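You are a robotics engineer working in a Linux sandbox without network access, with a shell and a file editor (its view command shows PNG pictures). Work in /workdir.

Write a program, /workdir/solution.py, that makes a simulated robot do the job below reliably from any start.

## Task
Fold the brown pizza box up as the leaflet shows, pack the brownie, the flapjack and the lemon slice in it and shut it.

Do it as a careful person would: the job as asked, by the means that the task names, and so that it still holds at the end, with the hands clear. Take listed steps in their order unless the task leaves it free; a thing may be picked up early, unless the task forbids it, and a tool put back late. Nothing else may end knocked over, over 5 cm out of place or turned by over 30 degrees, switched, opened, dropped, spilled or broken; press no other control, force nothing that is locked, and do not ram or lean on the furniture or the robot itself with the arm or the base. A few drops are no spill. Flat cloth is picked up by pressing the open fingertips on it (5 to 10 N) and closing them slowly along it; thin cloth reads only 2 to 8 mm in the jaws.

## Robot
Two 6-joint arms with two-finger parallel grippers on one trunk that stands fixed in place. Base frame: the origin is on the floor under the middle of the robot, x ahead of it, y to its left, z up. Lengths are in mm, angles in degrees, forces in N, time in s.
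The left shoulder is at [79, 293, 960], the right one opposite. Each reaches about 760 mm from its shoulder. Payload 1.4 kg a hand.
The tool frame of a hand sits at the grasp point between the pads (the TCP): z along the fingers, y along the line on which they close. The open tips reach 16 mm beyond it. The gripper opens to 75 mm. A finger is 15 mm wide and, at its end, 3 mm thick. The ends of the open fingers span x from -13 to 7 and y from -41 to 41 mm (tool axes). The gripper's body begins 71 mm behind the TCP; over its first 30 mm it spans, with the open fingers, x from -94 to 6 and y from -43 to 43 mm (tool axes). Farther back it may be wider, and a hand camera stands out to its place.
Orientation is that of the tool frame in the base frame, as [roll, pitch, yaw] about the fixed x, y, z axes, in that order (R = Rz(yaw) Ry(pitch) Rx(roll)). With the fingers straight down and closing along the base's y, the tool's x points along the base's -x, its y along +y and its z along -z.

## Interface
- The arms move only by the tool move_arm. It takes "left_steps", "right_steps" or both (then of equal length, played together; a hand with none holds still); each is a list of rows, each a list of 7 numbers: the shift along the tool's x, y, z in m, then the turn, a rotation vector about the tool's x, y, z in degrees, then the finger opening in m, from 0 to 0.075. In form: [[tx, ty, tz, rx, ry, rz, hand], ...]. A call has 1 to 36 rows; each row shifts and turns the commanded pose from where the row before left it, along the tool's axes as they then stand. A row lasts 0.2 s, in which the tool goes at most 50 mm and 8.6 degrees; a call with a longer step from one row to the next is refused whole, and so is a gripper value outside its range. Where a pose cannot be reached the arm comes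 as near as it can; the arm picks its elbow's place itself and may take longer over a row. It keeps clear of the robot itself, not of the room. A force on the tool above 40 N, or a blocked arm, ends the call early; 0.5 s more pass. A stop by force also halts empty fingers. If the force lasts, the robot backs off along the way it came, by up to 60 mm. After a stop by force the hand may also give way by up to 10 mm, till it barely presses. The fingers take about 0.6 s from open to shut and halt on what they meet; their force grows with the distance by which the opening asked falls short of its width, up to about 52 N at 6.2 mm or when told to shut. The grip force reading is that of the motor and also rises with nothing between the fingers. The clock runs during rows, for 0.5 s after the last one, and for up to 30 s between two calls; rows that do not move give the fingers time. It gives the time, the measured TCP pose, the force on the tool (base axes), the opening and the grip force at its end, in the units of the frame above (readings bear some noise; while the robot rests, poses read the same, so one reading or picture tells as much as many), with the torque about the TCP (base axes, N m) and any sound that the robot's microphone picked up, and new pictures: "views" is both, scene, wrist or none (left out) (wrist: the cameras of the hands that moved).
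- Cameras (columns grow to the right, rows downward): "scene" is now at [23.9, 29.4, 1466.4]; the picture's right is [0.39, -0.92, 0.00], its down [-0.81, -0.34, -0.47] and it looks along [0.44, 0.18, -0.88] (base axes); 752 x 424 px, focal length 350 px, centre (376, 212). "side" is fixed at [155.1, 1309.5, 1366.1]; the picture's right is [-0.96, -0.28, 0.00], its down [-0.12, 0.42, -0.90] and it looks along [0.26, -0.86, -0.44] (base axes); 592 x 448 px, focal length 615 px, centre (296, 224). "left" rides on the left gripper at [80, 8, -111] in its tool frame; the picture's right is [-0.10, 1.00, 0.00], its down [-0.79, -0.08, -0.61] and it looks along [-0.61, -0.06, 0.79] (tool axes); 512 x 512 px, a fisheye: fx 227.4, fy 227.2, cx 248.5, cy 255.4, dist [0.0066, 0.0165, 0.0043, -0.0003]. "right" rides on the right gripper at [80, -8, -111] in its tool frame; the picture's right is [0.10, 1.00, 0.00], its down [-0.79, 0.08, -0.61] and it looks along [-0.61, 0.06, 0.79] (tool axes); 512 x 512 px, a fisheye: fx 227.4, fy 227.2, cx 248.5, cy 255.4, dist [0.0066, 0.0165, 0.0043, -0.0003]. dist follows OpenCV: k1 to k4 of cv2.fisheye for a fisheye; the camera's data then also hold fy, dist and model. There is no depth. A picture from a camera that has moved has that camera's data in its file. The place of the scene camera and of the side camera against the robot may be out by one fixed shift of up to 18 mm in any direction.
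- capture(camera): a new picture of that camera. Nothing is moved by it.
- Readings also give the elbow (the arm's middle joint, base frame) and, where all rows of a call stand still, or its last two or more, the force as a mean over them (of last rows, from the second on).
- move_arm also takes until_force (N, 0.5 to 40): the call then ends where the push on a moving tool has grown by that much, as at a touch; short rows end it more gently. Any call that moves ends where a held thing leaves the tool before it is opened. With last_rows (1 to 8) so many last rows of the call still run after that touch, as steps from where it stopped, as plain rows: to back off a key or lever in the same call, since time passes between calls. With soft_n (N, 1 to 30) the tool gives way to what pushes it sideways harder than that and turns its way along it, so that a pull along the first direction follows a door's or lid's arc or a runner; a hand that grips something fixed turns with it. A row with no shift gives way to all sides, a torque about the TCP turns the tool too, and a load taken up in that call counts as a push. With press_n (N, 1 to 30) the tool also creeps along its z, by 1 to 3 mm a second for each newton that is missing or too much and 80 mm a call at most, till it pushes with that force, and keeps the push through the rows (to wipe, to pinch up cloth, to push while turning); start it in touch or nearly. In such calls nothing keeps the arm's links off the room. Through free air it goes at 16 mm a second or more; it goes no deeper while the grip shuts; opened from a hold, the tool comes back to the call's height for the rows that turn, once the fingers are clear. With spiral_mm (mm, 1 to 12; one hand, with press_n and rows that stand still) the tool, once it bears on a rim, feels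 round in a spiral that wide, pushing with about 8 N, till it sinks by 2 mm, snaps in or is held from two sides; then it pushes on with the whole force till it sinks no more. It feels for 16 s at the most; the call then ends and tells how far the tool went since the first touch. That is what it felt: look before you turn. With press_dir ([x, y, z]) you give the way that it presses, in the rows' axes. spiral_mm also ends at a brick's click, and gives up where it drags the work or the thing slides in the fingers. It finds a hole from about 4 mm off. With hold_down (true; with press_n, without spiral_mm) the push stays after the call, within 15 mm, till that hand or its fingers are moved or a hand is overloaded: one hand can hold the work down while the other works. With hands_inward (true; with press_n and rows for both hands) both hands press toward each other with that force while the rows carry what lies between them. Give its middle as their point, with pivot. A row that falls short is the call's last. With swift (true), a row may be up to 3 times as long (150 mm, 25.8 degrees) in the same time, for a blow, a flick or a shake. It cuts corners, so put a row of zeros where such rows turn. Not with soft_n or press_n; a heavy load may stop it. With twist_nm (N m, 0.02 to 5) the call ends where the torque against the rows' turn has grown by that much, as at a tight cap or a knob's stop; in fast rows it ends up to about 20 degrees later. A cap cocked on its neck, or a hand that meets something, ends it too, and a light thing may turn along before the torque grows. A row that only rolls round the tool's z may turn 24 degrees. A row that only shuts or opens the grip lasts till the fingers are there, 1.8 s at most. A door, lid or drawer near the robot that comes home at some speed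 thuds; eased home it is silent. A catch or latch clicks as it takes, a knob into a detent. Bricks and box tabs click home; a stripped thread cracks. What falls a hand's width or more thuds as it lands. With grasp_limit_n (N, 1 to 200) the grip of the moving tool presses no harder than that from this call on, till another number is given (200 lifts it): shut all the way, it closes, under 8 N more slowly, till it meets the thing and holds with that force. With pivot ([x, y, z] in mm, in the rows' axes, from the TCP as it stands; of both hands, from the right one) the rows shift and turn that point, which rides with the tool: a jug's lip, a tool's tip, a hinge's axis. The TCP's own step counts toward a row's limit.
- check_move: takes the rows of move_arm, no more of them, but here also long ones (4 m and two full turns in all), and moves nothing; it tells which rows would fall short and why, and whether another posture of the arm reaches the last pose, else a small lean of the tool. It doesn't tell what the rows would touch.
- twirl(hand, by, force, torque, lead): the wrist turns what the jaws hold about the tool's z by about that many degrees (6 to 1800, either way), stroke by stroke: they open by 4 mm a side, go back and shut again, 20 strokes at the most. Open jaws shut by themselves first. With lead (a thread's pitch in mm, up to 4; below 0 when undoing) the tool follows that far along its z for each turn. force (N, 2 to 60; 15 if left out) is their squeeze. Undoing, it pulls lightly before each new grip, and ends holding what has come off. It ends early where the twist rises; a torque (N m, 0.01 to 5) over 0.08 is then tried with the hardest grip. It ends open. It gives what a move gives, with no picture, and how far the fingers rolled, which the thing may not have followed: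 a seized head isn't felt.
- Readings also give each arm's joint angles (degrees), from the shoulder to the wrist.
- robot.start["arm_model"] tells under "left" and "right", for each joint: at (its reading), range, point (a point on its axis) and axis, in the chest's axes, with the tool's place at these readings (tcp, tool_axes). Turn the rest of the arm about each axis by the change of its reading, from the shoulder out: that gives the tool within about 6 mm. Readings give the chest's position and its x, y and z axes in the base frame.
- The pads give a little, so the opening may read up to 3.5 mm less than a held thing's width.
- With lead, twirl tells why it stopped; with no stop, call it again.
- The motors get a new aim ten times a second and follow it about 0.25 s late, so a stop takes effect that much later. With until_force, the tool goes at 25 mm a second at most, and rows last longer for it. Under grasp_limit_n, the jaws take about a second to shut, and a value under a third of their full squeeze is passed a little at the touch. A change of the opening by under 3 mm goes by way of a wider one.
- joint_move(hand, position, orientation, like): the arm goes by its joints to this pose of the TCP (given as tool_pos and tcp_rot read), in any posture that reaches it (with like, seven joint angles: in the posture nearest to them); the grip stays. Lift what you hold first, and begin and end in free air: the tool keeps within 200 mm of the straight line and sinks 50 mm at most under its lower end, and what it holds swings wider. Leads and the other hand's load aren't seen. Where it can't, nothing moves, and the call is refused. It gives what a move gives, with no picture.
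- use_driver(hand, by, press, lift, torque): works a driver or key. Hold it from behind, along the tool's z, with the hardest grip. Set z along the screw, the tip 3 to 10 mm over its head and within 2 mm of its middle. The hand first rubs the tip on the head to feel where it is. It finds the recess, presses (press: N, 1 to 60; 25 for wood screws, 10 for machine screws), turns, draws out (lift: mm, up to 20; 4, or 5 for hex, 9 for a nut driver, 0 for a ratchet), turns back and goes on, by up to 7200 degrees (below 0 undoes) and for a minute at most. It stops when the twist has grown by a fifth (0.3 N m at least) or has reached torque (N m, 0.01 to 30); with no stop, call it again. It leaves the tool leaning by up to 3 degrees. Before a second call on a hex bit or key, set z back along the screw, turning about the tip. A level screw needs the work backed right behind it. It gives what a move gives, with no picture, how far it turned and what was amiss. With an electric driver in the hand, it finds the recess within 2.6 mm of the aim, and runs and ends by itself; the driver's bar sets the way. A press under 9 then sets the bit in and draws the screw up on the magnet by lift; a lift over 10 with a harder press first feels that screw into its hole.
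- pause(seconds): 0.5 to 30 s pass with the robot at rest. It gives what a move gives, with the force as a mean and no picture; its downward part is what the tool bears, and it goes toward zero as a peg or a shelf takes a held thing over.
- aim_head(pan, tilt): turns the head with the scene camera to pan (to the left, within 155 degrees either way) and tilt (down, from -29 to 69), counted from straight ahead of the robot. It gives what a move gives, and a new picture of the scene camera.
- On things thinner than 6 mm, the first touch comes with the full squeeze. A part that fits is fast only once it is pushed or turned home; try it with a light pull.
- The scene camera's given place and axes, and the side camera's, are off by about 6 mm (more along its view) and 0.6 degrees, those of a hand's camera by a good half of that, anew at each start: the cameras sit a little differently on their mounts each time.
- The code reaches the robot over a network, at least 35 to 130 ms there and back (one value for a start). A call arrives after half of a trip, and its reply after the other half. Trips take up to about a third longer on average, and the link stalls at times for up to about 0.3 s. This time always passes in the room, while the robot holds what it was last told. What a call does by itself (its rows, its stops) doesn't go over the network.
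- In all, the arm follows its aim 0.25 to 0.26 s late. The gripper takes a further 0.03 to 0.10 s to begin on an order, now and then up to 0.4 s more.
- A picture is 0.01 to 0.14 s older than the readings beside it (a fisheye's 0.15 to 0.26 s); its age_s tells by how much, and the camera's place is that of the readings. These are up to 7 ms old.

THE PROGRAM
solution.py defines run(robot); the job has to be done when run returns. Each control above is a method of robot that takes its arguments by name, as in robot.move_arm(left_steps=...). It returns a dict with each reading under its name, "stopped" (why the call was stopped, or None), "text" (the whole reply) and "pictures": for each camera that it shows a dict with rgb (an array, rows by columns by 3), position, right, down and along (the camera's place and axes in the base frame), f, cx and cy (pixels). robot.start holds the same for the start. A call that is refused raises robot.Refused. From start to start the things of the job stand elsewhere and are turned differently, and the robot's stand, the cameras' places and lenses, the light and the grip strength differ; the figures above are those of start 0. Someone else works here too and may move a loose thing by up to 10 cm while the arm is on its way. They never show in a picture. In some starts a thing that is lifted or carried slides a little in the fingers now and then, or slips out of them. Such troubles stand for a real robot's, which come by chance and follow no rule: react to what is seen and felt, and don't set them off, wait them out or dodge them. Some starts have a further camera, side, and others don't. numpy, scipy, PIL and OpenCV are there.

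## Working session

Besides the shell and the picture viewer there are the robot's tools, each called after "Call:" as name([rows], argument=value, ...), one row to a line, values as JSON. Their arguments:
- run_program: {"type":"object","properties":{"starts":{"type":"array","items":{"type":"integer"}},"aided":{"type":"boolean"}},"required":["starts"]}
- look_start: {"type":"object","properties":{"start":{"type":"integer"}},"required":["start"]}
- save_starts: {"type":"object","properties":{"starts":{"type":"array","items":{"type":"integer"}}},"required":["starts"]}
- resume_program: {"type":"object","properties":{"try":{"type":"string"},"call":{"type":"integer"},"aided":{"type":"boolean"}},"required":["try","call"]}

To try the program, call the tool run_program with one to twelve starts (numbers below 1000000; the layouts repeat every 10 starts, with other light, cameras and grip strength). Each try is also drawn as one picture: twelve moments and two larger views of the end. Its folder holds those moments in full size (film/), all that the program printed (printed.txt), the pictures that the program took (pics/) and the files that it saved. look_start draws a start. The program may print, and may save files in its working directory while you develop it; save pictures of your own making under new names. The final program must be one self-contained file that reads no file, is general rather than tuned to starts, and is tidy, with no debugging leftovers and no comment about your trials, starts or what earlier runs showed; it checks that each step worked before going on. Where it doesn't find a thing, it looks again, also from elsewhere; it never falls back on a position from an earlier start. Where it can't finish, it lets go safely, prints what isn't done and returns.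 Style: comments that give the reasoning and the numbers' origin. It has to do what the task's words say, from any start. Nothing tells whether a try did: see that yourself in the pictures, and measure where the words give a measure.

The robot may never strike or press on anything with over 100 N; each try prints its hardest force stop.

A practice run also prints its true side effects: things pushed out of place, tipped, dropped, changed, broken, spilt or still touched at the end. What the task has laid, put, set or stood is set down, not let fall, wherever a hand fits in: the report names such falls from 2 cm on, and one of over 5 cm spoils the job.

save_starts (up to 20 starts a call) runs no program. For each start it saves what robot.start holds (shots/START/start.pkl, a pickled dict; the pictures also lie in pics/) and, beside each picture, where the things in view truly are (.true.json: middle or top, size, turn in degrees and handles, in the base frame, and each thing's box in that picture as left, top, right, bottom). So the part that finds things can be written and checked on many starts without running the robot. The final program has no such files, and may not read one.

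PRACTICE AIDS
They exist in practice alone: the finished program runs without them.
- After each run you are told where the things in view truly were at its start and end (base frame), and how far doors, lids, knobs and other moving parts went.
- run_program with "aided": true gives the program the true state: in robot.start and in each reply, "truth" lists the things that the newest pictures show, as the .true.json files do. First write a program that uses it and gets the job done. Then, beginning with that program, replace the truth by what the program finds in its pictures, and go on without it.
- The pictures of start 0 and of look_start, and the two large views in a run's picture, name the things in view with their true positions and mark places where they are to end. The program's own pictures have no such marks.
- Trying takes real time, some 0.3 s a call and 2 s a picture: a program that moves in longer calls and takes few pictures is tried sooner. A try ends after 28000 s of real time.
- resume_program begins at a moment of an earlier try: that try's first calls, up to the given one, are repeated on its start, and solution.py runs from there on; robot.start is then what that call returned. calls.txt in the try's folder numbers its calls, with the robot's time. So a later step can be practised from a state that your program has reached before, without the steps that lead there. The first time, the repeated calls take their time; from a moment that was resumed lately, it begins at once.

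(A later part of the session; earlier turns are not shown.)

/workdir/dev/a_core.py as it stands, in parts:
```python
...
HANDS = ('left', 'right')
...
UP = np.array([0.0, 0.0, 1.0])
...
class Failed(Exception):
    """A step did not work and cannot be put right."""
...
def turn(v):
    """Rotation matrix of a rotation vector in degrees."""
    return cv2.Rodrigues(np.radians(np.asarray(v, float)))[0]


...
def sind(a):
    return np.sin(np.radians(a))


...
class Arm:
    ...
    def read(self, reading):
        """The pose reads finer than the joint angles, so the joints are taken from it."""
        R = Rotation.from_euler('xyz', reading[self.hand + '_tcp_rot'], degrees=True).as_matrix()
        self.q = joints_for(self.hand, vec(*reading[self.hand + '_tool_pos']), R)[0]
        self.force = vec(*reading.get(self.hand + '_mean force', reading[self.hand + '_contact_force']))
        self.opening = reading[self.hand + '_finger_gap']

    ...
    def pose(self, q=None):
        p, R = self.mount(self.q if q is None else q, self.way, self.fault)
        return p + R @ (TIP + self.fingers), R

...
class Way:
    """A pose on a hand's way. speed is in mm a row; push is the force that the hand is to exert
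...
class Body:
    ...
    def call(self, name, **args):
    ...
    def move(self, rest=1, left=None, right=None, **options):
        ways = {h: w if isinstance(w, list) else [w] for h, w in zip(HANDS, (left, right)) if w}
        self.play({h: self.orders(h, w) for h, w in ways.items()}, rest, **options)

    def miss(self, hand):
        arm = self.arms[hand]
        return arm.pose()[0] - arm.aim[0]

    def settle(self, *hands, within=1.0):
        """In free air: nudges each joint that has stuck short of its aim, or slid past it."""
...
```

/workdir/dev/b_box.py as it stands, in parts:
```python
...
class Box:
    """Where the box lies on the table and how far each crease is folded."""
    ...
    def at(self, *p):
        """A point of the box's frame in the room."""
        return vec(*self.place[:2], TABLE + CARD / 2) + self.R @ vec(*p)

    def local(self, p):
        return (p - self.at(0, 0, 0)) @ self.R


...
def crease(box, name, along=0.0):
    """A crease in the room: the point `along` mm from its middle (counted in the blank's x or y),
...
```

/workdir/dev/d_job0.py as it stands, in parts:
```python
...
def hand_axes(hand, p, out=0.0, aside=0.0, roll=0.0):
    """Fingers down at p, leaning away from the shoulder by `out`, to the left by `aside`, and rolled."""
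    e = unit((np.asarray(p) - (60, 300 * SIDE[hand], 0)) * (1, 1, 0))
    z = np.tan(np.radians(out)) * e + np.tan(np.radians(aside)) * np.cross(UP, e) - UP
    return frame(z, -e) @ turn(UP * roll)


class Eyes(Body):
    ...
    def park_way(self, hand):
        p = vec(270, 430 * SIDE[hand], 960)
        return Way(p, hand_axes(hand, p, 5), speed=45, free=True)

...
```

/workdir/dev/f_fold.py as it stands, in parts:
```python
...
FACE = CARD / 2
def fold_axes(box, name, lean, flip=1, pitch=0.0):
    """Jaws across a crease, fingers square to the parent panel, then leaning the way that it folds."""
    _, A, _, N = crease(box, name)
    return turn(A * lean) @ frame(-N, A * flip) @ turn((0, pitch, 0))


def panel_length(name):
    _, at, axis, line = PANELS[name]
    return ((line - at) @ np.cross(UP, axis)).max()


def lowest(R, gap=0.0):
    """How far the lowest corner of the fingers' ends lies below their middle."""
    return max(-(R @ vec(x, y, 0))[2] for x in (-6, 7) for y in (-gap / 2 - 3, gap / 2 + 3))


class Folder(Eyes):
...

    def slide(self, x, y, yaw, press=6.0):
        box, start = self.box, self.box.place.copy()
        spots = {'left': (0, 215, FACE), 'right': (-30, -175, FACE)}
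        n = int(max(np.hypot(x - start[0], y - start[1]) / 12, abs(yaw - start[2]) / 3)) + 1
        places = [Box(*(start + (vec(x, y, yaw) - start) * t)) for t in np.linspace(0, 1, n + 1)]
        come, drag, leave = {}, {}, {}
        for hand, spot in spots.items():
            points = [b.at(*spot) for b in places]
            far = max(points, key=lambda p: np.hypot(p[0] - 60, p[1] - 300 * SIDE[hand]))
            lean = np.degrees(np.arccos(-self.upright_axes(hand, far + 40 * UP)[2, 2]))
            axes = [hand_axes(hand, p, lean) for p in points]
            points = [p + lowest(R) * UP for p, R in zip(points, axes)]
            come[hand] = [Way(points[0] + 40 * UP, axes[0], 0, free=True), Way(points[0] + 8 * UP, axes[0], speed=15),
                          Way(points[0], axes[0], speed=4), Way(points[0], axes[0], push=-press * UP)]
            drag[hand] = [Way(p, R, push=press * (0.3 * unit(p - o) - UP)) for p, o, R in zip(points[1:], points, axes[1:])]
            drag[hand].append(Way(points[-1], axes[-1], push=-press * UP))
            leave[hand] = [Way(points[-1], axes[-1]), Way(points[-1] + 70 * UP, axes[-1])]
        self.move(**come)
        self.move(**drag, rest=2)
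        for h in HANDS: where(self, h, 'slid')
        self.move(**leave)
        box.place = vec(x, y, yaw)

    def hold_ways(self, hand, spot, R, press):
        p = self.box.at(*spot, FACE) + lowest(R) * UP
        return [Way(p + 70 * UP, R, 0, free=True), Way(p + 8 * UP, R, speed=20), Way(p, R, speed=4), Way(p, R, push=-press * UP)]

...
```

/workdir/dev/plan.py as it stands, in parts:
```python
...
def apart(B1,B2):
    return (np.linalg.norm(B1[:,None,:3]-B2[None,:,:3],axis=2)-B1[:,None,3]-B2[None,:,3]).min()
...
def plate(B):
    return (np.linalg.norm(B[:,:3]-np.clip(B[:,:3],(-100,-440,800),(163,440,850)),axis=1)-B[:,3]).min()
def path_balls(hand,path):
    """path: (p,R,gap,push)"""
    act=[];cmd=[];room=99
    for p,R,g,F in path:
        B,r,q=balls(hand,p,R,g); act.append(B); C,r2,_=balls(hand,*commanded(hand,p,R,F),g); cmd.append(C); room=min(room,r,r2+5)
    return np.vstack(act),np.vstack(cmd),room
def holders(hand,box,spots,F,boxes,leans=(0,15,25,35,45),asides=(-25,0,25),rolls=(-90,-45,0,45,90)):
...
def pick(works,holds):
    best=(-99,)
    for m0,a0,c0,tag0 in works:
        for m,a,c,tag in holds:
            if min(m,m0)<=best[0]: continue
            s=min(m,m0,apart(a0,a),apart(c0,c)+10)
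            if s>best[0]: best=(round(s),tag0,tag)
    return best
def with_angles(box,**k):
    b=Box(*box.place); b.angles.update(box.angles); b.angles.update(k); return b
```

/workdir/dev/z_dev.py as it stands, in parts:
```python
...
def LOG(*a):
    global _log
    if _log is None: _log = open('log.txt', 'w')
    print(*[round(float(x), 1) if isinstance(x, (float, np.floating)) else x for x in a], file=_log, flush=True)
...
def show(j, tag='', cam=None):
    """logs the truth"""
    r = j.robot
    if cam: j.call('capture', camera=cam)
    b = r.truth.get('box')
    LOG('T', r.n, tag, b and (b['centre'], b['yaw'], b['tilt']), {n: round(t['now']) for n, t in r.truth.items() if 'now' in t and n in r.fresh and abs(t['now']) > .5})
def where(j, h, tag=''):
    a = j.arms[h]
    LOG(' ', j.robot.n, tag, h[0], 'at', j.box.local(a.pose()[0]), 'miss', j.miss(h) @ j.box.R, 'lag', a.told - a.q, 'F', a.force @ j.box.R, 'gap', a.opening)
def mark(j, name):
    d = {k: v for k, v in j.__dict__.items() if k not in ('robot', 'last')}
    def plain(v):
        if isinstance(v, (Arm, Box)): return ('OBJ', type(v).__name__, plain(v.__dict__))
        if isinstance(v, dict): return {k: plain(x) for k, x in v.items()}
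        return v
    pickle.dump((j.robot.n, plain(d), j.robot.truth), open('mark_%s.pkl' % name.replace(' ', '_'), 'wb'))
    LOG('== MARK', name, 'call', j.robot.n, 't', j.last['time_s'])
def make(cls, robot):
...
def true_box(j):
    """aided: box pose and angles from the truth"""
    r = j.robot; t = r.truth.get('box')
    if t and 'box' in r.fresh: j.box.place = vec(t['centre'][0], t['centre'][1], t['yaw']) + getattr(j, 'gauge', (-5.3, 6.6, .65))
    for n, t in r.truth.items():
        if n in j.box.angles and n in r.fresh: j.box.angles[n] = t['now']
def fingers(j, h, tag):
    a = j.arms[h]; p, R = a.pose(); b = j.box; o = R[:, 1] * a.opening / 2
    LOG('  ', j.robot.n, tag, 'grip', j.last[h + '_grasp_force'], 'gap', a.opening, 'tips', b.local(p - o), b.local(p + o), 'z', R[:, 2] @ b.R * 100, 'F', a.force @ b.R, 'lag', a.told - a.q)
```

Call:
resume_program(try="035_start4", call=42, aided=true)

```text
start 4: the program crashed; ended at 131 s after 45 calls; force stops 1, the hardest at 40 N; side effects: bake box front is still touched; picture: runs/039_start4/film.png
truly, at the start (base frame, mm): brown pizza box middle [389.0, 133.0, 741.0], turned -11.0 degrees; brownie middle [327.0, -165.0, 750.0], turned 137.0 degrees; brown pizza box inside top [389.0, 135.0, 743.0], turned -11.0 degrees; flapjack middle [475.0, -177.0, 750.0], turned 128.0 degrees; lemon slice middle [594.0, -144.0, 750.0], turned 126.0 degrees; brown pizza box left side middle [273.0, 156.0, 741.0], turned to 0.0 degrees (shut 90.0, open 0.0); brown pizza box back wall middle [412.0, 254.0, 741.0], turned to -0.0 degrees (shut 90.0, open 0.0); brown pizza box left back ear middle [296.0, 276.0, 741.0], turned to 0.0 degrees (shut 90.0, open 0.0); brown pizza box right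 side middle [505.0, 110.0, 741.0], turned to 0.0 degrees (shut 90.0, open 0.0); brown pizza box front wall middle [365.0, 12.0, 741.0], turned to -0.0 degrees (shut 90.0, open 0.0); brown pizza box left front ear middle [249.0, 35.0, 741.0], turned to -0.0 degrees (shut 90.0, open 0.0); brown pizza box right back ear middle [528.0, 230.0, 741.0], turned to 0.0 degrees (shut 90.0, open 0.0); brown pizza box wall top middle [359.0, -17.0, 741.0], turned to -0.0 degrees (shut 90.0, open 0.0); brown pizza box lid middle [435.0, 370.0, 741.0], turned to 0.0 degrees (shut 90.0, open 0.0); brown pizza box left lid wing middle [330.0, 394.0, 741.0], turned to 0.0 degrees (shut 90.0, open 0.0); brown pizza box inner wall middle [353.0, -46.0, 741.0], turned to -0.0 degrees (shut 90.0, open 0.0)
truly, at the end (base frame, mm): brown pizza box middle [365.0, 251.0, 742.0], turned 2.0 degrees; brownie middle [327.0, -165.0, 750.0], turned 137.0 degrees; brown pizza box inside top [365.0, 253.0, 743.0], turned 2.0 degrees; flapjack middle [475.0, -177.0, 750.0], turned 128.0 degrees; lemon slice middle [594.0, -144.0, 750.0], turned 126.0 degrees; brown pizza box left front ear middle [252.0, 124.0, 742.0], turned to 0.7 degrees (shut 90.0, open 0.0); brown pizza box right front ear middle [487.0, 133.0, 743.0], turned to 0.0 degrees (shut 90.0, open 0.0); brown pizza box front wall middle [370.0, 128.0, 742.0], turned to 0.1 degrees (shut 90.0, open 0.0); brown pizza box wall top middle [371.0, 98.0, 742.0], turned to -0.0 degrees (shut 90.0, open 0.0); brown pizza box right side middle [483.0, 256.0, 743.0], turned to 3.0 degrees (shut 90.0, open 0.0); brown pizza box inner wall middle [372.0, 69.0, 742.0], turned to 0.1 degrees (shut 90.0, open 0.0); brown pizza box left side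 middle [247.0, 247.0, 742.0], turned to 0.9 degrees (shut 90.0, open 0.0); brown pizza box right back ear middle [478.0, 378.0, 743.0], turned to -0.0 degrees (shut 90.0, open 0.0); brown pizza box left back ear middle [242.0, 369.0, 742.0], turned to 0.2 degrees (shut 90.0, open 0.0); brown pizza box back wall middle [360.0, 374.0, 742.0], turned to -0.2 degrees (shut 90.0, open 0.0); leaflet middle [744.0, 141.0, 873.0], turned -88.0 degrees
truly, parts that move: brown pizza box left side turns from 90 (shut) to 0 (open) degrees: 0 at the start, 0 to 3.7 on the way, 0.9 at the end; brown pizza box back wall turns from 90 (shut) to 0 (open) degrees: -0 at the start, -0.8 to -0 on the way, -0.2 at the end; brown pizza box left back ear turns from 90 (shut) to 0 (open) degrees: 0 at the start, 0 to 0.2 on the way, 0.2 at the end; brown pizza box right side turns from 90 (shut) to 0 (open) degrees: 0 at the start, 0 to 18.9 on the way, 3 at the end; brown pizza box front wall turns from 90 (shut) to 0 (open) degrees: -0 at the start, -0 to 0.8 on the way, 0.1 at the end; brown pizza box left front ear turns from 90 (shut) to 0 (open) degrees: -0 at the start, -0 to 0.7 on the way, 0.7 at the end; brown pizza box right back ear turns from 90 (shut) to 0 (open) degrees: 0 at the start, 0 to 0 on the way, -0 at the end; brown pizza box wall top turns from 90 (shut) to 0 (open) degrees: -0 at the start, -0.1 to -0 on the way, -0 at the end
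Traceback (most recent call last):
  File "solution.py", line 768, in run
    j.move(left=[Way(p, R1), way(off=10, z=50)]); note('set')
    ~~~~~~^^^^^^^^^^^^^^^^^^^^^^^^^^^^^^^^^^^^^^
  File "solution.py", line 236, in move
    self.play({h: self.orders(h, w) for h, w in ways.items()}, rest, **options)
    ~~~~~~~~~^^^^^^^^^^^^^^^^^^^^^^^^^^^^^^^^^^^^^^^^^^^^^^^^^^^^^^^^^^^^^^^^^^
  File "solution.py", line 231, in play
    raise Failed('a move was cut short: %s' % (reply['stopped'] or [
<run_path>.Failed: a move was cut short: stopped in row 4 (right hand): the force on the tool passed its limit at 40 N (the readings are from after the stop); the commanded pose is now the measured one
```

```bash
cd /workdir/dev; ../lg 260
```

```text
shove tip [142.1 -69.8 1.7] side -0.0 rel 1.7 lag [0.8 1.2 1.6 6.9 0.4 -1.1] [370.0, 246.0, 742.0]
3 tip [143.4 -70.1 7.] side 4.8 rel 2.5 lag [0.8 -0.2 0.3 8.3 -0.4 -1.1] [370.0, 246.0, 742.0]
8 tip [143.2 -70.3 7.9] side 4.9 rel 3.3 lag [0.8 -0.8 0.2 9.2 -0.7 -1.1] [370.0, 246.0, 742.0]
13 tip [143. -70. 9.8] side 7.3 rel 3.0 lag [0.8 -1.4 2. 9.7 -0.9 -1.4] [370.0, 247.0, 742.0]
18 tip [142.1 -69.5 11.1] side 8.4 rel 3.3 lag [0.9 -1.5 2.1 10.5 -1. -1.2] [370.0, 247.0, 742.0]
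24 tip [118.5 -67.2 16.4] side -0.0 rel 16.4 lag [0.7 -1.3 1.4 6.8 -1. -1.1] [369.0, 247.0, 742.0]
set tip [160.3 -69.5 51.1] side -0.0 rel 51.1 lag [-0.3 1.5 -1. 0.8 -0.8 -0.6] [369.0, 247.0, 742.0]
shove tip [144.5 -69.8 0.6] side -0.0 rel 0.6 lag [0.9 0.9 2.3 7.5 0.2 -1.3] [369.0, 247.0, 742.0]
3 tip [143.4 -70.1 3.6] side 2.4 rel 1.4 lag [0.8 -0.6 0.8 8.5 -0.5 -1.1] [369.0, 247.0, 742.0]
8 tip [143.3 -70. 5.6] side 3.5 rel 2.4 lag [0.8 -1.3 0.8 8.8 -0.8 -1.] [369.0, 247.0, 742.0]
13 tip [142.3 -69.5 9.9] side 8.3 rel 2.2 lag [0.9 -1.3 1.5 9.2 -1.1 -1.] [369.0, 248.0, 742.0]
18 tip [141.2 -68.2 13.2] side 11.1 rel 2.9 lag [0.9 -1.1 1.9 10.1 -1.4 -1.4] [368.0, 248.0, 742.0]
24 tip [140.6 -66.8 14.5] side 11.4 rel 4.0 lag [1. -1.5 2.1 10.9 -1.7 -1.3] [368.0, 249.0, 743.0]
30 tip [139.4 -65.2 20.1] side 12.9 rel 8.2 lag [1. -1.1 1.9 11.6 -2.1 -1.7] [367.0, 249.0, 745.0]
37 tip [138.3 -64. 24.] side 13.4 rel 11.7 lag [1.2 -1.2 2.2 12.4 -2.1 -1.7] [366.0, 250.0, 746.0]
45 tip [136.8 -62.6 30.4] side 15.0 rel 16.6 lag [1.2 -1. 2.7 12.9 -2.5 -1.8] [365.0, 251.0, 748.0]
53 tip [134.6 -61.8 33.7] side 18.9 rel 16.5 lag [1.4 -1.2 3.1 13.3 -2.5 -1.9] [365.0, 251.0, 748.0]
 # 87 ['stops so far: 1, the hardest at 40 N', 'stopped in row 4 (right hand): the force on the tool passed its limit at 40 N (the readings are from after the stop); the commanded pose is now the measured one']
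```

```bash
cd /workdir/dev; cat > e.py <<'EOF'
def run(robot):
    j = make(Folder, robot); b = j.box; hand = 'left'; name = 'side+'; arm = j.arms[hand]; ear = 'front ear+'
    spot = (5, -72)
    Rh = hand_axes('right', b.at(*spot, 0), 42, 0, 0)
    hold = j.hold_ways('right', spot, Rh, 13)
    j.move(left=Way(b.at(150, -20, 90), fold_axes(b, name, 4, 1, 0), 0, free=True))
    j.move(right=hold[:2]); j.settle('right'); j.move(right=hold[2:] + [Way(hold[-1].p, Rh, push=-13 * UP + 3.5 * b.R[:, 0])]); where(j, 'right')
    for Y, tilt, shove, down in ((-65, 5, 7, 2), (-65, 12, 7, 2)):
        C, A, O, N = crease(b, name, Y); L = 53.2
        R = fold_axes(b, name, tilt, 1, 0); jaw = turn(A * tilt) @ O
        def way(t=0, off=0.0, z=0.0, **more):
            edge = C + turn(A * t) @ O * L
            return Way(edge + (off + 3) * O + (z - FACE) * UP, R, 0, at=edge, **more)
        j.move(left=[way(off=7, z=70, free=True), way(off=7, z=8, speed=20)])
        j.settle(hand)
        j.move(left=[way(off=7, speed=4), way(off=7, push=-down * UP), way(push=-down * UP - O, speed=4), way(push=-down * UP - shove * O)], rest=1)
        def note(tag):
            j.call('capture', camera=hand); t = j.robot.truth; p, Rn = arm.pose(); a = t[name]['now']
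            LOG(tag, 'tip', b.local(p), 'side %.1f rel %.1f' % (a, b.local(p)[2] - L * sind(a)), 'lag', arm.told - arm.q, t['box']['centre'], t['box']['yaw'])
        note('shove')
        for t in (8, 16, 24, 32, 40, 50, 60, 70):
            d = turn(A * t) @ O
            j.move(left=[way(u, z=4, push=-shove * d + min(u * .3, 3.3 + u * .02) * np.cross(A, d)) for u in (t - 4, t)], rest=0); note(t)
            if np.linalg.norm(j.miss(hand)[:2]) > 25: break
        p, R1 = arm.pose()
        j.move(left=[Way(p, R1), way(off=10, z=60)]); note('set')
        if j.robot.truth[name]['now'] > 4: break
    true_box(j); mark(j, 'B')
EOF
../mk -r 035 A f_fold.py e.py && ./dry 2>&1 | tail -1
```

```text
resume 035_start4 call 42
dry ok {'left': np.float64(18.5), 'leftlag': np.float64(12.9), 'right': np.float64(19.4), 'rightlag': np.float64(9.2)}
```

Call:
resume_program(try="035_start4", call=42, aided=true)

```text
start 4: the program ran to its end; ended at 126 s after 26 calls; force stops 0; side effects: bake box is still touched; picture: runs/040_start4/film.png
truly, at the start (base frame, mm): brown pizza box middle [389.0, 133.0, 741.0], turned -11.0 degrees; brownie middle [327.0, -165.0, 750.0], turned 137.0 degrees; brown pizza box inside top [389.0, 135.0, 743.0], turned -11.0 degrees; flapjack middle [475.0, -177.0, 750.0], turned 128.0 degrees; lemon slice middle [594.0, -144.0, 750.0], turned 126.0 degrees; brown pizza box left side middle [273.0, 156.0, 741.0], turned to 0.0 degrees (shut 90.0, open 0.0); brown pizza box back wall middle [412.0, 254.0, 741.0], turned to -0.0 degrees (shut 90.0, open 0.0); brown pizza box left back ear middle [296.0, 276.0, 741.0], turned to 0.0 degrees (shut 90.0, open 0.0); brown pizza box right side middle [505.0, 110.0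, 741.0], turned to 0.0 degrees (shut 90.0, open 0.0); brown pizza box front wall middle [365.0, 12.0, 741.0], turned to -0.0 degrees (shut 90.0, open 0.0); brown pizza box left front ear middle [249.0, 35.0, 741.0], turned to -0.0 degrees (shut 90.0, open 0.0); brown pizza box right back ear middle [528.0, 230.0, 741.0], turned to 0.0 degrees (shut 90.0, open 0.0); brown pizza box wall top middle [359.0, -17.0, 741.0], turned to -0.0 degrees (shut 90.0, open 0.0); brown pizza box lid middle [435.0, 370.0, 741.0], turned to 0.0 degrees (shut 90.0, open 0.0); brown pizza box left lid wing middle [330.0, 394.0, 741.0], turned to 0.0 degrees (shut 90.0, open 0.0); brown pizza box inner wall middle [353.0, -46.0, 741.0], turned to -0.0 degrees (shut 90.0, open 0.0)
truly, at the end (base frame, mm): brown pizza box middle [368.0, 248.0, 741.0], turned 0.0 degrees; brownie middle [327.0, -165.0, 750.0], turned 137.0 degrees; brown pizza box inside top [368.0, 249.0, 743.0], turned 0.0 degrees; flapjack middle [475.0, -177.0, 750.0], turned 128.0 degrees; lemon slice middle [594.0, -144.0, 750.0], turned 126.0 degrees; brown pizza box front wall middle [368.0, 124.0, 742.0], turned to 0.1 degrees (shut 90.0, open 0.0); brown pizza box wall top middle [368.0, 95.0, 742.0], turned to -0.1 degrees (shut 90.0, open 0.0); brown pizza box right front ear middle [486.0, 126.0, 745.0], turned to 0.1 degrees (shut 90.0, open 0.0); brown pizza box inner wall middle [368.0, 65.0, 742.0], turned to 0.1 degrees (shut 90.0, open 0.0); brown pizza box right side middle [486.0, 248.0, 745.0], turned to 8.0 degrees (shut 90.0, open 0.0); brown pizza box left front ear middle [250.0, 125.0, 742.0], turned to 0.0 degrees (shut 90.0, open 0.0); brown pizza box left side middle [250.0, 247.0, 742.0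], turned to 0.1 degrees (shut 90.0, open 0.0); brown pizza box back wall middle [367.0, 371.0, 741.0], turned to 0.0 degrees (shut 90.0, open 0.0); leaflet middle [744.0, 141.0, 873.0], turned -88.0 degrees; brown pizza box right back ear middle [485.0, 371.0, 745.0], turned to 0.0 degrees (shut 90.0, open 0.0); brown pizza box left back ear middle [249.0, 370.0, 742.0], turned to 0.1 degrees (shut 90.0, open 0.0)
truly, parts that move: brown pizza box left side turns from 90 (shut) to 0 (open) degrees: 0 at the start, 0 to 0.1 on the way, 0.1 at the end; brown pizza box back wall turns from 90 (shut) to 0 (open) degrees: -0 at the start, -0 to -0 on the way, 0 at the end; brown pizza box left back ear turns from 90 (shut) to 0 (open) degrees: 0 at the start, 0 to 0.1 on the way, 0.1 at the end; brown pizza box right side turns from 90 (shut) to 0 (open) degrees: 0 at the start, 0 to 27.5 on the way, 8 at the end; brown pizza box front wall turns from 90 (shut) to 0 (open) degrees: -0 at the start, -0 to 0.1 on the way, 0.1 at the end; brown pizza box left front ear turns from 90 (shut) to 0 (open) degrees: -0 at the start, -0 to -0 on the way, 0 at the end; brown pizza box right back ear turns from 90 (shut) to 0 (open) degrees: 0 at the start, 0 to 0 on the way, 0 at the end; brown pizza box wall top turns from 90 (shut) to 0 (open) degrees: -0 at the start, -0.1 to -0 on the way, -0.1 at the end
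```

```bash
cd /workdir/dev; ../lg 260
```

```text
 48 r at [3.7 -76.7 1.7] miss [-1.3 -4.7 -4.4] lag [-1.4 5.9 3.2 6.3 2.2 -0.3] F [-4.4 -1.4 17.9] gap 0.0
shove tip [142. -65. -0.] side 0.0 rel -0.0 lag [0.8 1.2 2.4 9. -0.1 -1.3] [370.0, 247.0, 741.0] -1.0
8 tip [143.3 -65.4 6.4] side 5.2 rel 1.6 lag [0.9 -1.1 1. 10.3 -1. -1.2] [370.0, 247.0, 741.0] -1.0
16 tip [141.1 -65.6 13.4] side 12.8 rel 1.6 lag [0.9 -0.8 2.2 11.6 -1.1 -1.6] [370.0, 247.0, 741.0] -1.0
24 tip [140.4 -65.4 14.1] side 13.9 rel 1.3 lag [1. -1.6 2.8 12.8 -0.9 -1.2] [370.0, 247.0, 741.0] -1.0
32 tip [136.5 -62.3 20.5] side 21.1 rel 1.3 lag [1. -0.8 2.2 13.5 -1.5 -2.] [368.0, 248.0, 741.0] 0.0
40 tip [134. -62.2 25.5] side 27.5 rel 0.9 lag [1.1 -1. 2.9 13.5 -1.2 -2.] [368.0, 248.0, 741.0] 0.0
50 tip [49.4 -56.5 20.5] side 8.0 rel 13.1 lag [0.3 -1.4 0.5 0.7 -0.4 -0.5] [368.0, 248.0, 741.0] 0.0
set tip [160. -65.4 59.2] side 8.0 rel 51.8 lag [-0.3 1.3 -1.1 -0.1 -0.5 0.6] [368.0, 248.0, 741.0] 0.0
== MARK B call 68 t 126.2
```

```bash
cd /workdir/dev; cat > e.py <<'EOF'
def run(robot):
    j = make(Folder, robot); b = j.box; hand = 'left'; name = 'side+'; arm = j.arms[hand]
    C, A, O, N = crease(b, name, -60); L = 53.2; ov = 7.0
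    R = fold_axes(b, name, -5, 1, 0)
    def way(t=0, off=0.0, z=0.0, **more):
        d = turn(A * t) @ O
        p = C + d * L - FACE * np.cross(A, d) - ov * (UP if t < 90 else d)
        return Way(p + (off + 3) * O + z * UP, R, 0, **more)
    t0 = b.angles[name]
    j.move(left=[way(t0, off=7, z=8, speed=20)]); j.settle(hand)
    j.move(left=[way(t0, off=7, speed=4), way(t0, off=7, push=-2 * UP), way(t0, push=-2 * UP - O, speed=4), way(t0, push=-1 * UP - 6 * O)], rest=1)
    def note(tag):
        j.call('capture', camera=hand); t = j.robot.truth; p, Rn = arm.pose(); a = t[name]['now']
        LOG(tag, 'tip', b.local(p), 'side %.1f rel %.1f' % (a, b.local(p)[2] - L * sind(a)), 'lag', arm.told - arm.q, t['box']['centre'], t['box']['yaw'], 'R', j.miss('right'))
    note('shove')
    hp, hR = j.arms['right'].aim
    last = t0
    try:
        for t in (25, 45, 65, 85, 105, 125, 140, 155):
            def arc(u):
                d = turn(A * u) @ O
                return way(u, push=-np.interp(u, (20, 45, 90), (6, 4, 3)) * d + min((u - t0) * .3, 3.6 + (u - 11) * .05) * np.cross(A, d))
            j.move(left=[arc(u) for u in np.linspace(last, t, 4)[1:]], right=Way(hp, hR, push=-13 * UP + np.interp(t, (25, 90, 150), (4, 5.5, 0)) * O), rest=0); note(t); last = t
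            if np.linalg.norm(j.miss(hand)[:2]) > 45: break
        j.call('pause', seconds=10); note('held')
    except Failed as e: LOG(e)
    p, R1 = arm.pose()
    j.move(left=[Way(p, R1), way(100, off=10, z=15), way(60, off=15, z=15)]); note('set')
    true_box(j); mark(j, 'C')
EOF
../mk -r 040 B f_fold.py e.py && ./dry 2>&1 | tail -1
```

```text
resume 040_start4 call 68
dry ok {'left': np.float64(18.3), 'leftlag': np.float64(10.9), 'right': np.float64(59.1), 'rightlag': np.float64(8.9)}
```

Call:
resume_program(try="040_start4", call=68, aided=true)

```text
start 4: the program ran to its end; ended at 156 s after 25 calls; force stops 0; side effects: bake box is still touched; picture: runs/041_start4/film.png
truly, at the start (base frame, mm): brown pizza box middle [389.0, 133.0, 741.0], turned -11.0 degrees; brownie middle [327.0, -165.0, 750.0], turned 137.0 degrees; brown pizza box inside top [389.0, 135.0, 743.0], turned -11.0 degrees; flapjack middle [475.0, -177.0, 750.0], turned 128.0 degrees; lemon slice middle [594.0, -144.0, 750.0], turned 126.0 degrees; brown pizza box left side middle [273.0, 156.0, 741.0], turned to 0.0 degrees (shut 90.0, open 0.0); brown pizza box back wall middle [412.0, 254.0, 741.0], turned to -0.0 degrees (shut 90.0, open 0.0); brown pizza box left back ear middle [296.0, 276.0, 741.0], turned to 0.0 degrees (shut 90.0, open 0.0); brown pizza box right side middle [505.0, 110.0, 741.0], turned to 0.0 degrees (shut 90.0, open 0.0); brown pizza box front wall middle [365.0, 12.0, 741.0], turned to -0.0 degrees (shut 90.0, open 0.0); brown pizza box left front ear middle [249.0, 35.0, 741.0], turned to -0.0 degrees (shut 90.0, open 0.0); brown pizza box right back ear middle [528.0, 230.0, 741.0], turned to 0.0 degrees (shut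 90.0, open 0.0); brown pizza box wall top middle [359.0, -17.0, 741.0], turned to -0.0 degrees (shut 90.0, open 0.0); brown pizza box lid middle [435.0, 370.0, 741.0], turned to 0.0 degrees (shut 90.0, open 0.0); brown pizza box left lid wing middle [330.0, 394.0, 741.0], turned to 0.0 degrees (shut 90.0, open 0.0); brown pizza box inner wall middle [353.0, -46.0, 741.0], turned to -0.0 degrees (shut 90.0, open 0.0)
truly, at the end (base frame, mm): brown pizza box middle [368.0, 248.0, 741.0], turned 0.0 degrees; brownie middle [327.0, -165.0, 750.0], turned 137.0 degrees; brown pizza box inside top [368.0, 250.0, 743.0], turned 0.0 degrees; flapjack middle [475.0, -177.0, 750.0], turned 128.0 degrees; lemon slice middle [594.0, -144.0, 750.0], turned 126.0 degrees; brown pizza box front wall middle [368.0, 125.0, 742.0], turned to 0.1 degrees (shut 90.0, open 0.0); brown pizza box wall top middle [369.0, 95.0, 742.0], turned to -0.1 degrees (shut 90.0, open 0.0); brown pizza box right front ear middle [467.0, 127.0, 768.0], turned to -12.1 degrees (shut 90.0, open 0.0); brown pizza box right side middle [461.0, 248.0, 768.0], turned to 87.0 degrees (shut 90.0, open 0.0); brown pizza box inner wall middle [369.0, 65.0, 742.0], turned to 0.1 degrees (shut 90.0, open 0.0); brown pizza box left front ear middle [250.0, 125.0, 742.0], turned to 0.0 degrees (shut 90.0, open 0.0); brown pizza box left side middle [250.0, 247.0, 742.0], turned to 0.1 degrees (shut 90.0, open 0.0); brown pizza box right back ear middle [466.0, 370.0, 768.0], turned to -12.1 degrees (shut 90.0, open 0.0); brown pizza box back wall middle [367.0, 371.0, 742.0], turned to 0.0 degrees (shut 90.0, open 0.0); leaflet middle [744.0, 141.0, 873.0], turned -88.0 degrees; brown pizza box left back ear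 middle [249.0, 370.0, 742.0], turned to 0.1 degrees (shut 90.0, open 0.0)
truly, parts that move: brown pizza box left side turns from 90 (shut) to 0 (open) degrees: 0 at the start, 0 to 0.1 on the way, 0.1 at the end; brown pizza box back wall turns from 90 (shut) to 0 (open) degrees: -0 at the start, -0 to -0 on the way, 0 at the end; brown pizza box left back ear turns from 90 (shut) to 0 (open) degrees: 0 at the start, 0 to 0.1 on the way, 0.1 at the end; brown pizza box right side turns from 90 (shut) to 0 (open) degrees: 0 at the start, 0 to 146.1 on the way, 87 at the end; brown pizza box front wall turns from 90 (shut) to 0 (open) degrees: -0 at the start, -0 to 0.1 on the way, 0.1 at the end; brown pizza box left front ear turns from 90 (shut) to 0 (open) degrees: -0 at the start, -0 to -0 on the way, 0 at the end; brown pizza box right back ear turns from 90 (shut) to 0 (open) degrees: 0 at the start, -27.4 to 0 on the way, -12.1 at the end; brown pizza box wall top turns from 90 (shut) to 0 (open) degrees: -0 at the start, -0.1 to -0 on the way, -0.1 at the end
```

```bash
cd /workdir/dev; ../lg 260
```

```text
shove tip [141.5 -60.3 1.7] side 8.0 rel -5.8 lag [0.8 0.5 2.1 6.7 0.2 -1.] [368.0, 248.0, 741.0] 0.0 R [-2.4 -3.5 -4.1]
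25 tip [140.6 -60.7 11.5] side 17.9 rel -4.8 lag [0.8 -1.4 2.9 9.8 -0.7 -1.3] [368.0, 248.0, 741.0] 0.0 R [-2. -3.5 -4.]
45 tip [132.9 -60.4 25.9] side 36.7 rel -5.9 lag [0.9 -1.4 2.8 9.7 -0.7 -1.] [368.0, 248.0, 741.0] 0.0 R [-1.9 -3.5 -3.9]
65 tip [116.9 -60.1 39.7] side 58.4 rel -5.6 lag [0.9 -0.6 3.2 8.9 -0.6 -0.9] [368.0, 248.0, 741.0] 0.0 R [-1.7 -3.6 -4.1]
85 tip [73.7 -59.2 42.] side 111.5 rel -7.5 lag [0.6 0.2 1.8 6.1 -0.1 -0.6] [368.0, 248.0, 741.0] 0.0 R [-1.5 -3.7 -4.1]
105 tip [57.7 -58.7 33.7] side 135.3 rel -3.7 lag [0.7 -0.4 2.4 6.3 0.4 -0.5] [368.0, 248.0, 741.0] 0.0 R [-2. -3.5 -4.2]
125 tip [55.6 -58. 31.] side 138.5 rel -4.2 lag [0.9 0.7 2.9 6. 1. -0.4] [368.0, 248.0, 741.0] 0.0 R [-3. -3. -4.3]
140 tip [54. -57.8 28.1] side 141.8 rel -4.8 lag [0.8 1.9 2.4 4.6 1.4 -0.5] [368.0, 248.0, 741.0] 0.0 R [-4.2 -3.8 -5.1]
155 tip [53.6 -57.8 24.9] side 144.8 rel -5.7 lag [0.7 3.8 3.2 0.3 2. 0.3] [368.0, 248.0, 741.0] 0.0 R [-4.8 -3.5 -5.3]
held tip [53.7 -57.6 23.5] side 146.1 rel -6.1 lag [0.8 3.8 2.9 0.9 2.1 0.3] [368.0, 248.0, 741.0] 0.0 R [-4.8 -3.4 -5.4]
set tip [138.5 -59.9 54.] side 87.0 rel 0.9 lag [-0.2 1.1 -0.6 0.4 -0.2 -0.5] [368.0, 248.0, 741.0] 0.0 R [-4.9 -3.4 -5.3]
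== MARK C call 93 t 155.8
```

```bash
cd /workdir/dev; cat > o9.py <<'EOF'
exec(open('/workdir/dev/plan.py').read())
def push_path(box,name,along,flip,tilt,ts,ov=7):
    C,A,O,N=crease(box,name,along); R=fold_axes(box,name,tilt,flip,0); out=[]
    for t in ts:
        d=turn(A*t)@O; n=np.cross(A,d)
        out.append((C+d*53-1.5*n-ov*(UP if t<90 else d)+3*O,R,0,-4*d+4.3*n))
    return out
box=Box(363,254,0.6)
a0,c0,room=path_balls('left',push_path(box,'side+',-60,1,-5,(8,45,90,120,146)))
p=box.at(5,-72,6); a,c,r=path_balls('right',[(p,hand_axes('right',p,42,0,0),0,-13*UP+4*box.R[:,0])])
print('ref far: room',room,r,'apart',apart(a0,a),apart(c0,c),'plate',plate(c0),plate(c))
for place in ((405,250,0),(400,240,-15),(420,250,0)):
  box=Box(*place); print(place)
  for X,ts in ((-5,(0,15,30)),(10,(8,45,90,120,146)),(35,(8,45,90,120,146))):
    res=[]
    for s in (-60,0,60):
      for flip in (1,-1):
        a0,c0,room=path_balls('left',push_path(box,'side-',s,flip,5 if X<0 else -5,ts))
        m0=min(room*2,plate(c0),plate(a0))
        O=-box.R[:,0]
        hs=holders('right',box,[(X,s-12)],-12*UP+4*O,[with_angles(box,**{'side-':t}) for t in ts[-3:]],leans=(15,25,35,42),asides=(0,15,30),rolls=(-90,-45,0,45,90))
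        res.append(pick([(m0,a0,c0,(s,flip,round(m0)))],hs))
    print('  X',X,sorted(res,key=lambda x:-x[0])[:3])
EOF
python3 o9.py
```

```text
ref far: room 18.195713620719886 60.344802847973334 apart 8.561429636255628 32.784132236582906 plate 65.0 65.0
(405, 250, 0)
  X -5 [(22, (-60, -1, 22), (-5, -72, 35, 30, 0)), (22, (0, -1, 53), (-5, -12, 42, 0, 45)), (14, (-60, 1, 60), (-5, -72, 35, 30, 0))]
  X 10 [(17, (0, -1, 34), (10, -12, 42, 15, 90)), (16, (-60, -1, 16), (10, -72, 42, 15, 90)), (0, (0, 1, 44), (10, -12, 42, 15, 45))]
  X 35 [(16, (-60, -1, 16), (35, -72, 42, 15, 0)), (15, (0, -1, 34), (35, -12, 42, 15, 90)), (4, (-60, 1, 44), (35, -72, 42, 15, 45))]
(400, 240, -15)
  X -5 [(45, (0, -1, 60), (-5, -12, 42, 0, 45)), (44, (-60, -1, 44), (-5, -72, 42, 15, 0)), (21, (-60, 1, 21), (-5, -72, 35, 30, 45))]
  X 10 [(31, (0, -1, 41), (10, -12, 42, 0, 90)), (28, (-60, -1, 28), (10, -72, 42, 15, 45)), (17, (0, 1, 21), (10, -12, 42, 15, 45))]
  X 35 [(30, (0, -1, 41), (35, -12, 42, 15, 45)), (28, (-60, -1, 28), (35, -72, 42, 15, 45)), (20, (0, 1, 21), (35, -12, 42, 15, 45))]
(420, 250, 0)
  X -5 [(20, (-60, -1, 24), (-5, -72, 35, 30, 45)), (20, (0, -1, 53), (-5, -12, 42, 0, 45)), (3, (-60, 1, 65), (-5, -72, 25, 15, 90))]
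  X 10 [(19, (-60, -1, 19), (10, -72, 35, 15, 45)), (18, (0, -1, 41), (10, -12, 42, 15, 90)), (-3, (0, 1, 51), (10, -12, 42, 15, 90))]
  X 35 [(19, (-60, -1, 19), (35, -72, 42, 15, 0)), (8, (0, -1, 41), (35, -12, 42, 0, 90)), (4, (-60, 1, 59), (35, -72, 42, 15, 45))]
```

```bash
cd /workdir/dev; python3 - <<'EOF'
s=open('f_fold.py').read()
s=s[:s.index("    def hold_ways")]
s=s.replace("""        for h in HANDS: where(self, h, 'slid')
""","""        for h in HANDS: where(self, h, 'slid')
        show(self, 'dragged', 'left')
""").replace("press=6.0","press=8.0")
s+='''    def hold(self, hand, spot, out, aside=0.0, roll=0.0, press=12.0):
        """Pins the blank to the table with the shut fingers."""
        p = self.box.at(*spot, FACE)
        R = hand_axes(hand, p, out, aside, roll)
        p = p + lowest(R) * UP
        self.move(**{hand: [Way(p + 90 * UP, R, 0, free=True), Way(p + 8 * UP, R, speed=25), Way(p, R, speed=4),
                            Way(p, R, push=-press * UP)]})
        self.pin = hand, p, R, press

    def brace(self, force):
        """The pinning hand's order for taking a sideways force as well."""
        hand, p, R, press = self.pin
        return {hand: Way(p, R, push=force - press * UP)}

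    def unpin(self):
        hand, p, R, _ = self.pin
        self.move(**{hand: [Way(p, R), Way(p + 90 * UP, R)]})

    def raise_side(self, hand, name, along, flip):
        box, arm = self.box, self.arms[hand]
        C, A, O, N = crease(box, name, along)
        L = panel_length(name)

        def way(angle, tilt, under=0.0, off=0.0, z=0.0, inward=0.0, fold=0.0, down=0.0, **more):
            d = turn(A * angle) @ O
            n = np.cross(A, d)
            p = C + L * d - FACE * n - under * (UP if angle < 90 else d) + (off + 3) * O + z * UP
            return Way(p, fold_axes(box, name, tilt, flip), 0, push=fold * n - inward * d - down * UP, **more)

        def engage(tilt, shove):
            self.move(**{hand: way(0, tilt, off=8, z=8, speed=20)})
            self.settle(hand, within=2)
            self.move(**{hand: [way(0, tilt, off=8, speed=4), way(0, tilt, off=8, down=2),
                                way(0, tilt, down=2, inward=1, speed=4), way(0, tilt, down=2, inward=shove)]}, **self.brace(4 * O))
            where(self, hand, 'engaged')

        self.move(**{hand: way(0, 5, off=8, z=80, free=True)})
        for attempt in range(4):
            engage(5, 7)
            self.move(**{hand: [way(t, 5, z=4, inward=7, fold=min(0.3 * t, 3.3 + 0.02 * t)) for t in range(4, 37, 4)]})
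            where(self, hand, 'first'); show(self, 'first', hand)
            if self.miss(hand) @ O < -20:
                self.move(**{hand: [Way(*arm.pose()), Way(arm.pose()[0] + 25 * UP, arm.aim[1]), way(0, 0, off=8, z=45)]})
            else:
                self.move(**{hand: [way(16, 5, off=2), way(12, 2, off=9)]})
            engage(-5, 6)
            self.move(**{hand: [way(t, -5, 6, inward=np.interp(t, (20, 45), (6, 4)), fold=min(0.3 * (t - 7), 4.6)) for t in range(14, 51, 6)]})
            where(self, hand, 'second'); show(self, 'second', hand)
            if self.miss(hand) @ O > -20:
                break
            self.move(**{hand: [Way(*arm.pose()), Way(arm.pose()[0] + 25 * UP, arm.aim[1]), way(0, 0, off=8, z=45)]})
        else:
            raise Failed('the %s would not come up' % name)
        self.move(**{hand: [way(t, -5, 8, inward=3, fold=4.6) for t in range(58, 123, 8)]})
        where(self, hand, 'over')
        self.move(**{hand: [way(t, -5, 8, inward=2, fold=4.6 + (t - 122) / 15) for t in range(128, 153, 6)]}, **self.brace(1.5 * O))
        where(self, hand, 'down'); show(self, 'down', hand)
        self.call('pause', seconds=15)
        self.move(**{hand: [way(t, -5, 8, fold=(t - 80) / 20) for t in (135, 115, 95)] + [way(80, -5, 5, off=8), way(80, -2, off=8, z=40)]}, **self.brace(0 * O))
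        show(self, 'set', hand)
'''
open('f_fold.py','w').write(s)
EOF
cat > e.py <<'EOF'
def look(j):
    b = j.box; p = b.at(-60, 0, 200)
    j.move(right=j.park_way('right'), left=Way(p, hand_axes('left', p, 5), 40, free=True))
    show(j, 'look', 'left'); true_box(j); LOG(b.place)
def run(robot):
    j = make(Folder, robot); b = j.box
    j.slide(405, 265, -10); look(j); mark(j, 'A')
    p = b.at(-160, 0, 100); j.move(left=Way(p, fold_axes(b, 'side-', 5, -1), 0, free=True))
    j.hold('right', (10, -10), 42, 5, 70)
    j.raise_side('left', 'side-', 0, -1); j.unpin(); true_box(j); mark(j, 'B')
    j.slide(362, 265, -10); look(j); mark(j, 'C')
    p = b.at(160, -20, 100); j.move(left=Way(p, fold_axes(b, 'side+', 5, 1), 0, free=True))
    j.hold('right', (0, -62), 42, 0, 0, 13)
    j.raise_side('left', 'side+', -55, 1); j.unpin(); look(j); mark(j, 'D')
EOF
../mk -r 032 A f_fold.py e.py && ./dry 2>&1 | tail -1
```

```text
resume 032_start4 call 37
dry ok {'left': np.float64(18.6), 'leftlag': np.float64(12.7), 'right': np.float64(9.6), 'rightlag': np.float64(11.5)}
```

Call:
resume_program(try="032_start4", call=37, aided=true)

```text
start 4: the program crashed; ended at 107 s after 8 calls; force stops 0; side effects: bake box is still touched; picture: runs/042_start4/film.png
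truly, at the start (base frame, mm): brown pizza box middle [389.0, 133.0, 741.0], turned -11.0 degrees; brownie middle [327.0, -165.0, 750.0], turned 137.0 degrees; brown pizza box inside top [389.0, 135.0, 743.0], turned -11.0 degrees; flapjack middle [475.0, -177.0, 750.0], turned 128.0 degrees; lemon slice middle [594.0, -144.0, 750.0], turned 126.0 degrees; brown pizza box left side middle [273.0, 156.0, 741.0], turned to 0.0 degrees (shut 90.0, open 0.0); brown pizza box back wall middle [412.0, 254.0, 741.0], turned to -0.0 degrees (shut 90.0, open 0.0); brown pizza box left back ear middle [296.0, 276.0, 741.0], turned to 0.0 degrees (shut 90.0, open 0.0); brown pizza box right side middle [505.0, 110.0, 741.0], turned to 0.0 degrees (shut 90.0, open 0.0); brown pizza box front wall middle [365.0, 12.0, 741.0], turned to -0.0 degrees (shut 90.0, open 0.0); brown pizza box left front ear middle [249.0, 35.0, 741.0], turned to -0.0 degrees (shut 90.0, open 0.0); brown pizza box right back ear middle [528.0, 230.0, 741.0], turned to 0.0 degrees (shut 90.0, open 0.0); brown pizza box wall top middle [359.0, -17.0, 741.0], turned to -0.0 degrees (shut 90.0, open 0.0); brown pizza box lid middle [435.0, 370.0, 741.0], turned to 0.0 degrees (shut 90.0, open 0.0); brown pizza box left lid wing middle [330.0, 394.0, 741.0], turned to 0.0 degrees (shut 90.0, open 0.0); brown pizza box inner wall middle [353.0, -46.0, 741.0], turned to -0.0 degrees (shut 90.0, open 0.0)
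truly, at the end (base frame, mm): brown pizza box middle [410.0, 248.0, 741.0], turned -6.0 degrees; brownie middle [327.0, -165.0, 750.0], turned 137.0 degrees; brown pizza box inside top [410.0, 249.0, 743.0], turned -6.0 degrees; flapjack middle [475.0, -177.0, 750.0], turned 128.0 degrees; lemon slice middle [594.0, -144.0, 750.0], turned 126.0 degrees; brown pizza box front wall middle [396.0, 125.0, 742.0], turned to 0.1 degrees (shut 90.0, open 0.0); brown pizza box left side middle [292.0, 261.0, 742.0], turned to 0.1 degrees (shut 90.0, open 0.0); brown pizza box right side middle [527.0, 235.0, 742.0], turned to 0.0 degrees (shut 90.0, open 0.0); brown pizza box wall top middle [393.0, 95.0, 742.0], turned to -0.1 degrees (shut 90.0, open 0.0); brown pizza box back wall middle [423.0, 370.0, 741.0], turned to 0.0 degrees (shut 90.0, open 0.0); brown pizza box left front ear middle [279.0, 139.0, 742.0], turned to 0.0 degrees (shut 90.0, open 0.0); brown pizza box right front ear middle [513.0, 113.0, 742.0], turned to 0.1 degrees (shut 90.0, open 0.0); brown pizza box inner wall middle [390.0, 66.0, 742.0], turned to 0.1 degrees (shut 90.0, open 0.0); brown pizza box left back ear middle [306.0, 383.0, 742.0], turned to 0.2 degrees (shut 90.0, open 0.0); brown pizza box right back ear middle [541.0, 356.0, 742.0], turned to 0.0 degrees (shut 90.0, open 0.0); brown pizza box lid middle [436.0, 487.0, 741.0], turned to -0.0 degrees (shut 90.0, open 0.0)
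truly, parts that move: brown pizza box left side turns from 90 (shut) to 0 (open) degrees: 0 at the start, 0 to 0.1 on the way, 0.1 at the end; brown pizza box back wall turns from 90 (shut) to 0 (open) degrees: -0 at the start, -0 to -0 on the way, 0 at the end; brown pizza box left back ear turns from 90 (shut) to 0 (open) degrees: 0 at the start, 0 to 0.2 on the way, 0.2 at the end; brown pizza box right side turns from 90 (shut) to 0 (open) degrees: 0 at the start, 0 to 0 on the way, 0 at the end; brown pizza box front wall turns from 90 (shut) to 0 (open) degrees: -0 at the start, -0 to 0.1 on the way, 0.1 at the end; brown pizza box left front ear turns from 90 (shut) to 0 (open) degrees: -0 at the start, -0 to -0 on the way, 0 at the end; brown pizza box right back ear turns from 90 (shut) to 0 (open) degrees: 0 at the start, 0 to 0 on the way, 0 at the end; brown pizza box wall top turns from 90 (shut) to 0 (open) degrees: -0 at the start, -0.1 to -0 on the way, -0.1 at the end
Traceback (most recent call last):
  File "solution.py", line 783, in run
    j.hold('right', (10, -10), 42, 5, 70)
    ~~~~~~^^^^^^^^^^^^^^^^^^^^^^^^^^^^^^^
  File "solution.py", line 652, in hold
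    self.move(**{hand: [Way(p + 90 * UP, R, 0, free=True), Way(p + 8 * UP, R, speed=25), Way(p, R, speed=4),
    ~~~~~~~~~^^^^^^^^^^^^^^^^^^^^^^^^^^^^^^^^^^^^^^^^^^^^^^^^^^^^^^^^^^^^^^^^^^^^^^^^^^^^^^^^^^^^^^^^^^^^^^^
  File "solution.py", line 236, in move
    self.play({h: self.orders(h, w) for h, w in ways.items()}, rest, **options)
    ~~~~~~~~~^^^^^^^^^^^^^^^^^^^^^^^^^^^^^^^^^^^^^^^^^^^^^^^^^^^^^^^^^^^^^^^^^^
  File "solution.py", line 231, in play
    raise Failed('a move was cut short: %s' % (reply['stopped'] or [
<run_path>.Failed: a move was cut short: stopped in row 32 (right hand): the arm was blocked; the commanded pose is now the measured one
```

```bash
cd /workdir/dev; ../lg 220
```

```text
 39 slid l at [33.6 237.6 1.9] miss [-10.4 -2.6 0.5] lag [-0.3 3.1 0.4 -3.6 0.5 0.] F [-3.7 -2.5 8.6] gap 0.0
 39 slid r at [-45.4 -147. 2.6] miss [-1.1 -6.2 -0.3] lag [0.6 3.6 0.8 -0.6 -0.8 0.3] F [-2.6 -5.9 8.8] gap 0.0
T 40 dragged ([409.0, 247.0, 742.0], -6.0, 0) {}
T 43 look ([409.0, 247.0, 742.0], -6.0, 0) {}
[403.7 253.6 -5.3]
== MARK A call 43 t 95.9
 # 45 ['stops so far: 1', 'stopped in row 32 (right hand): the arm was blocked; the commanded pose is now the measured one']
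```

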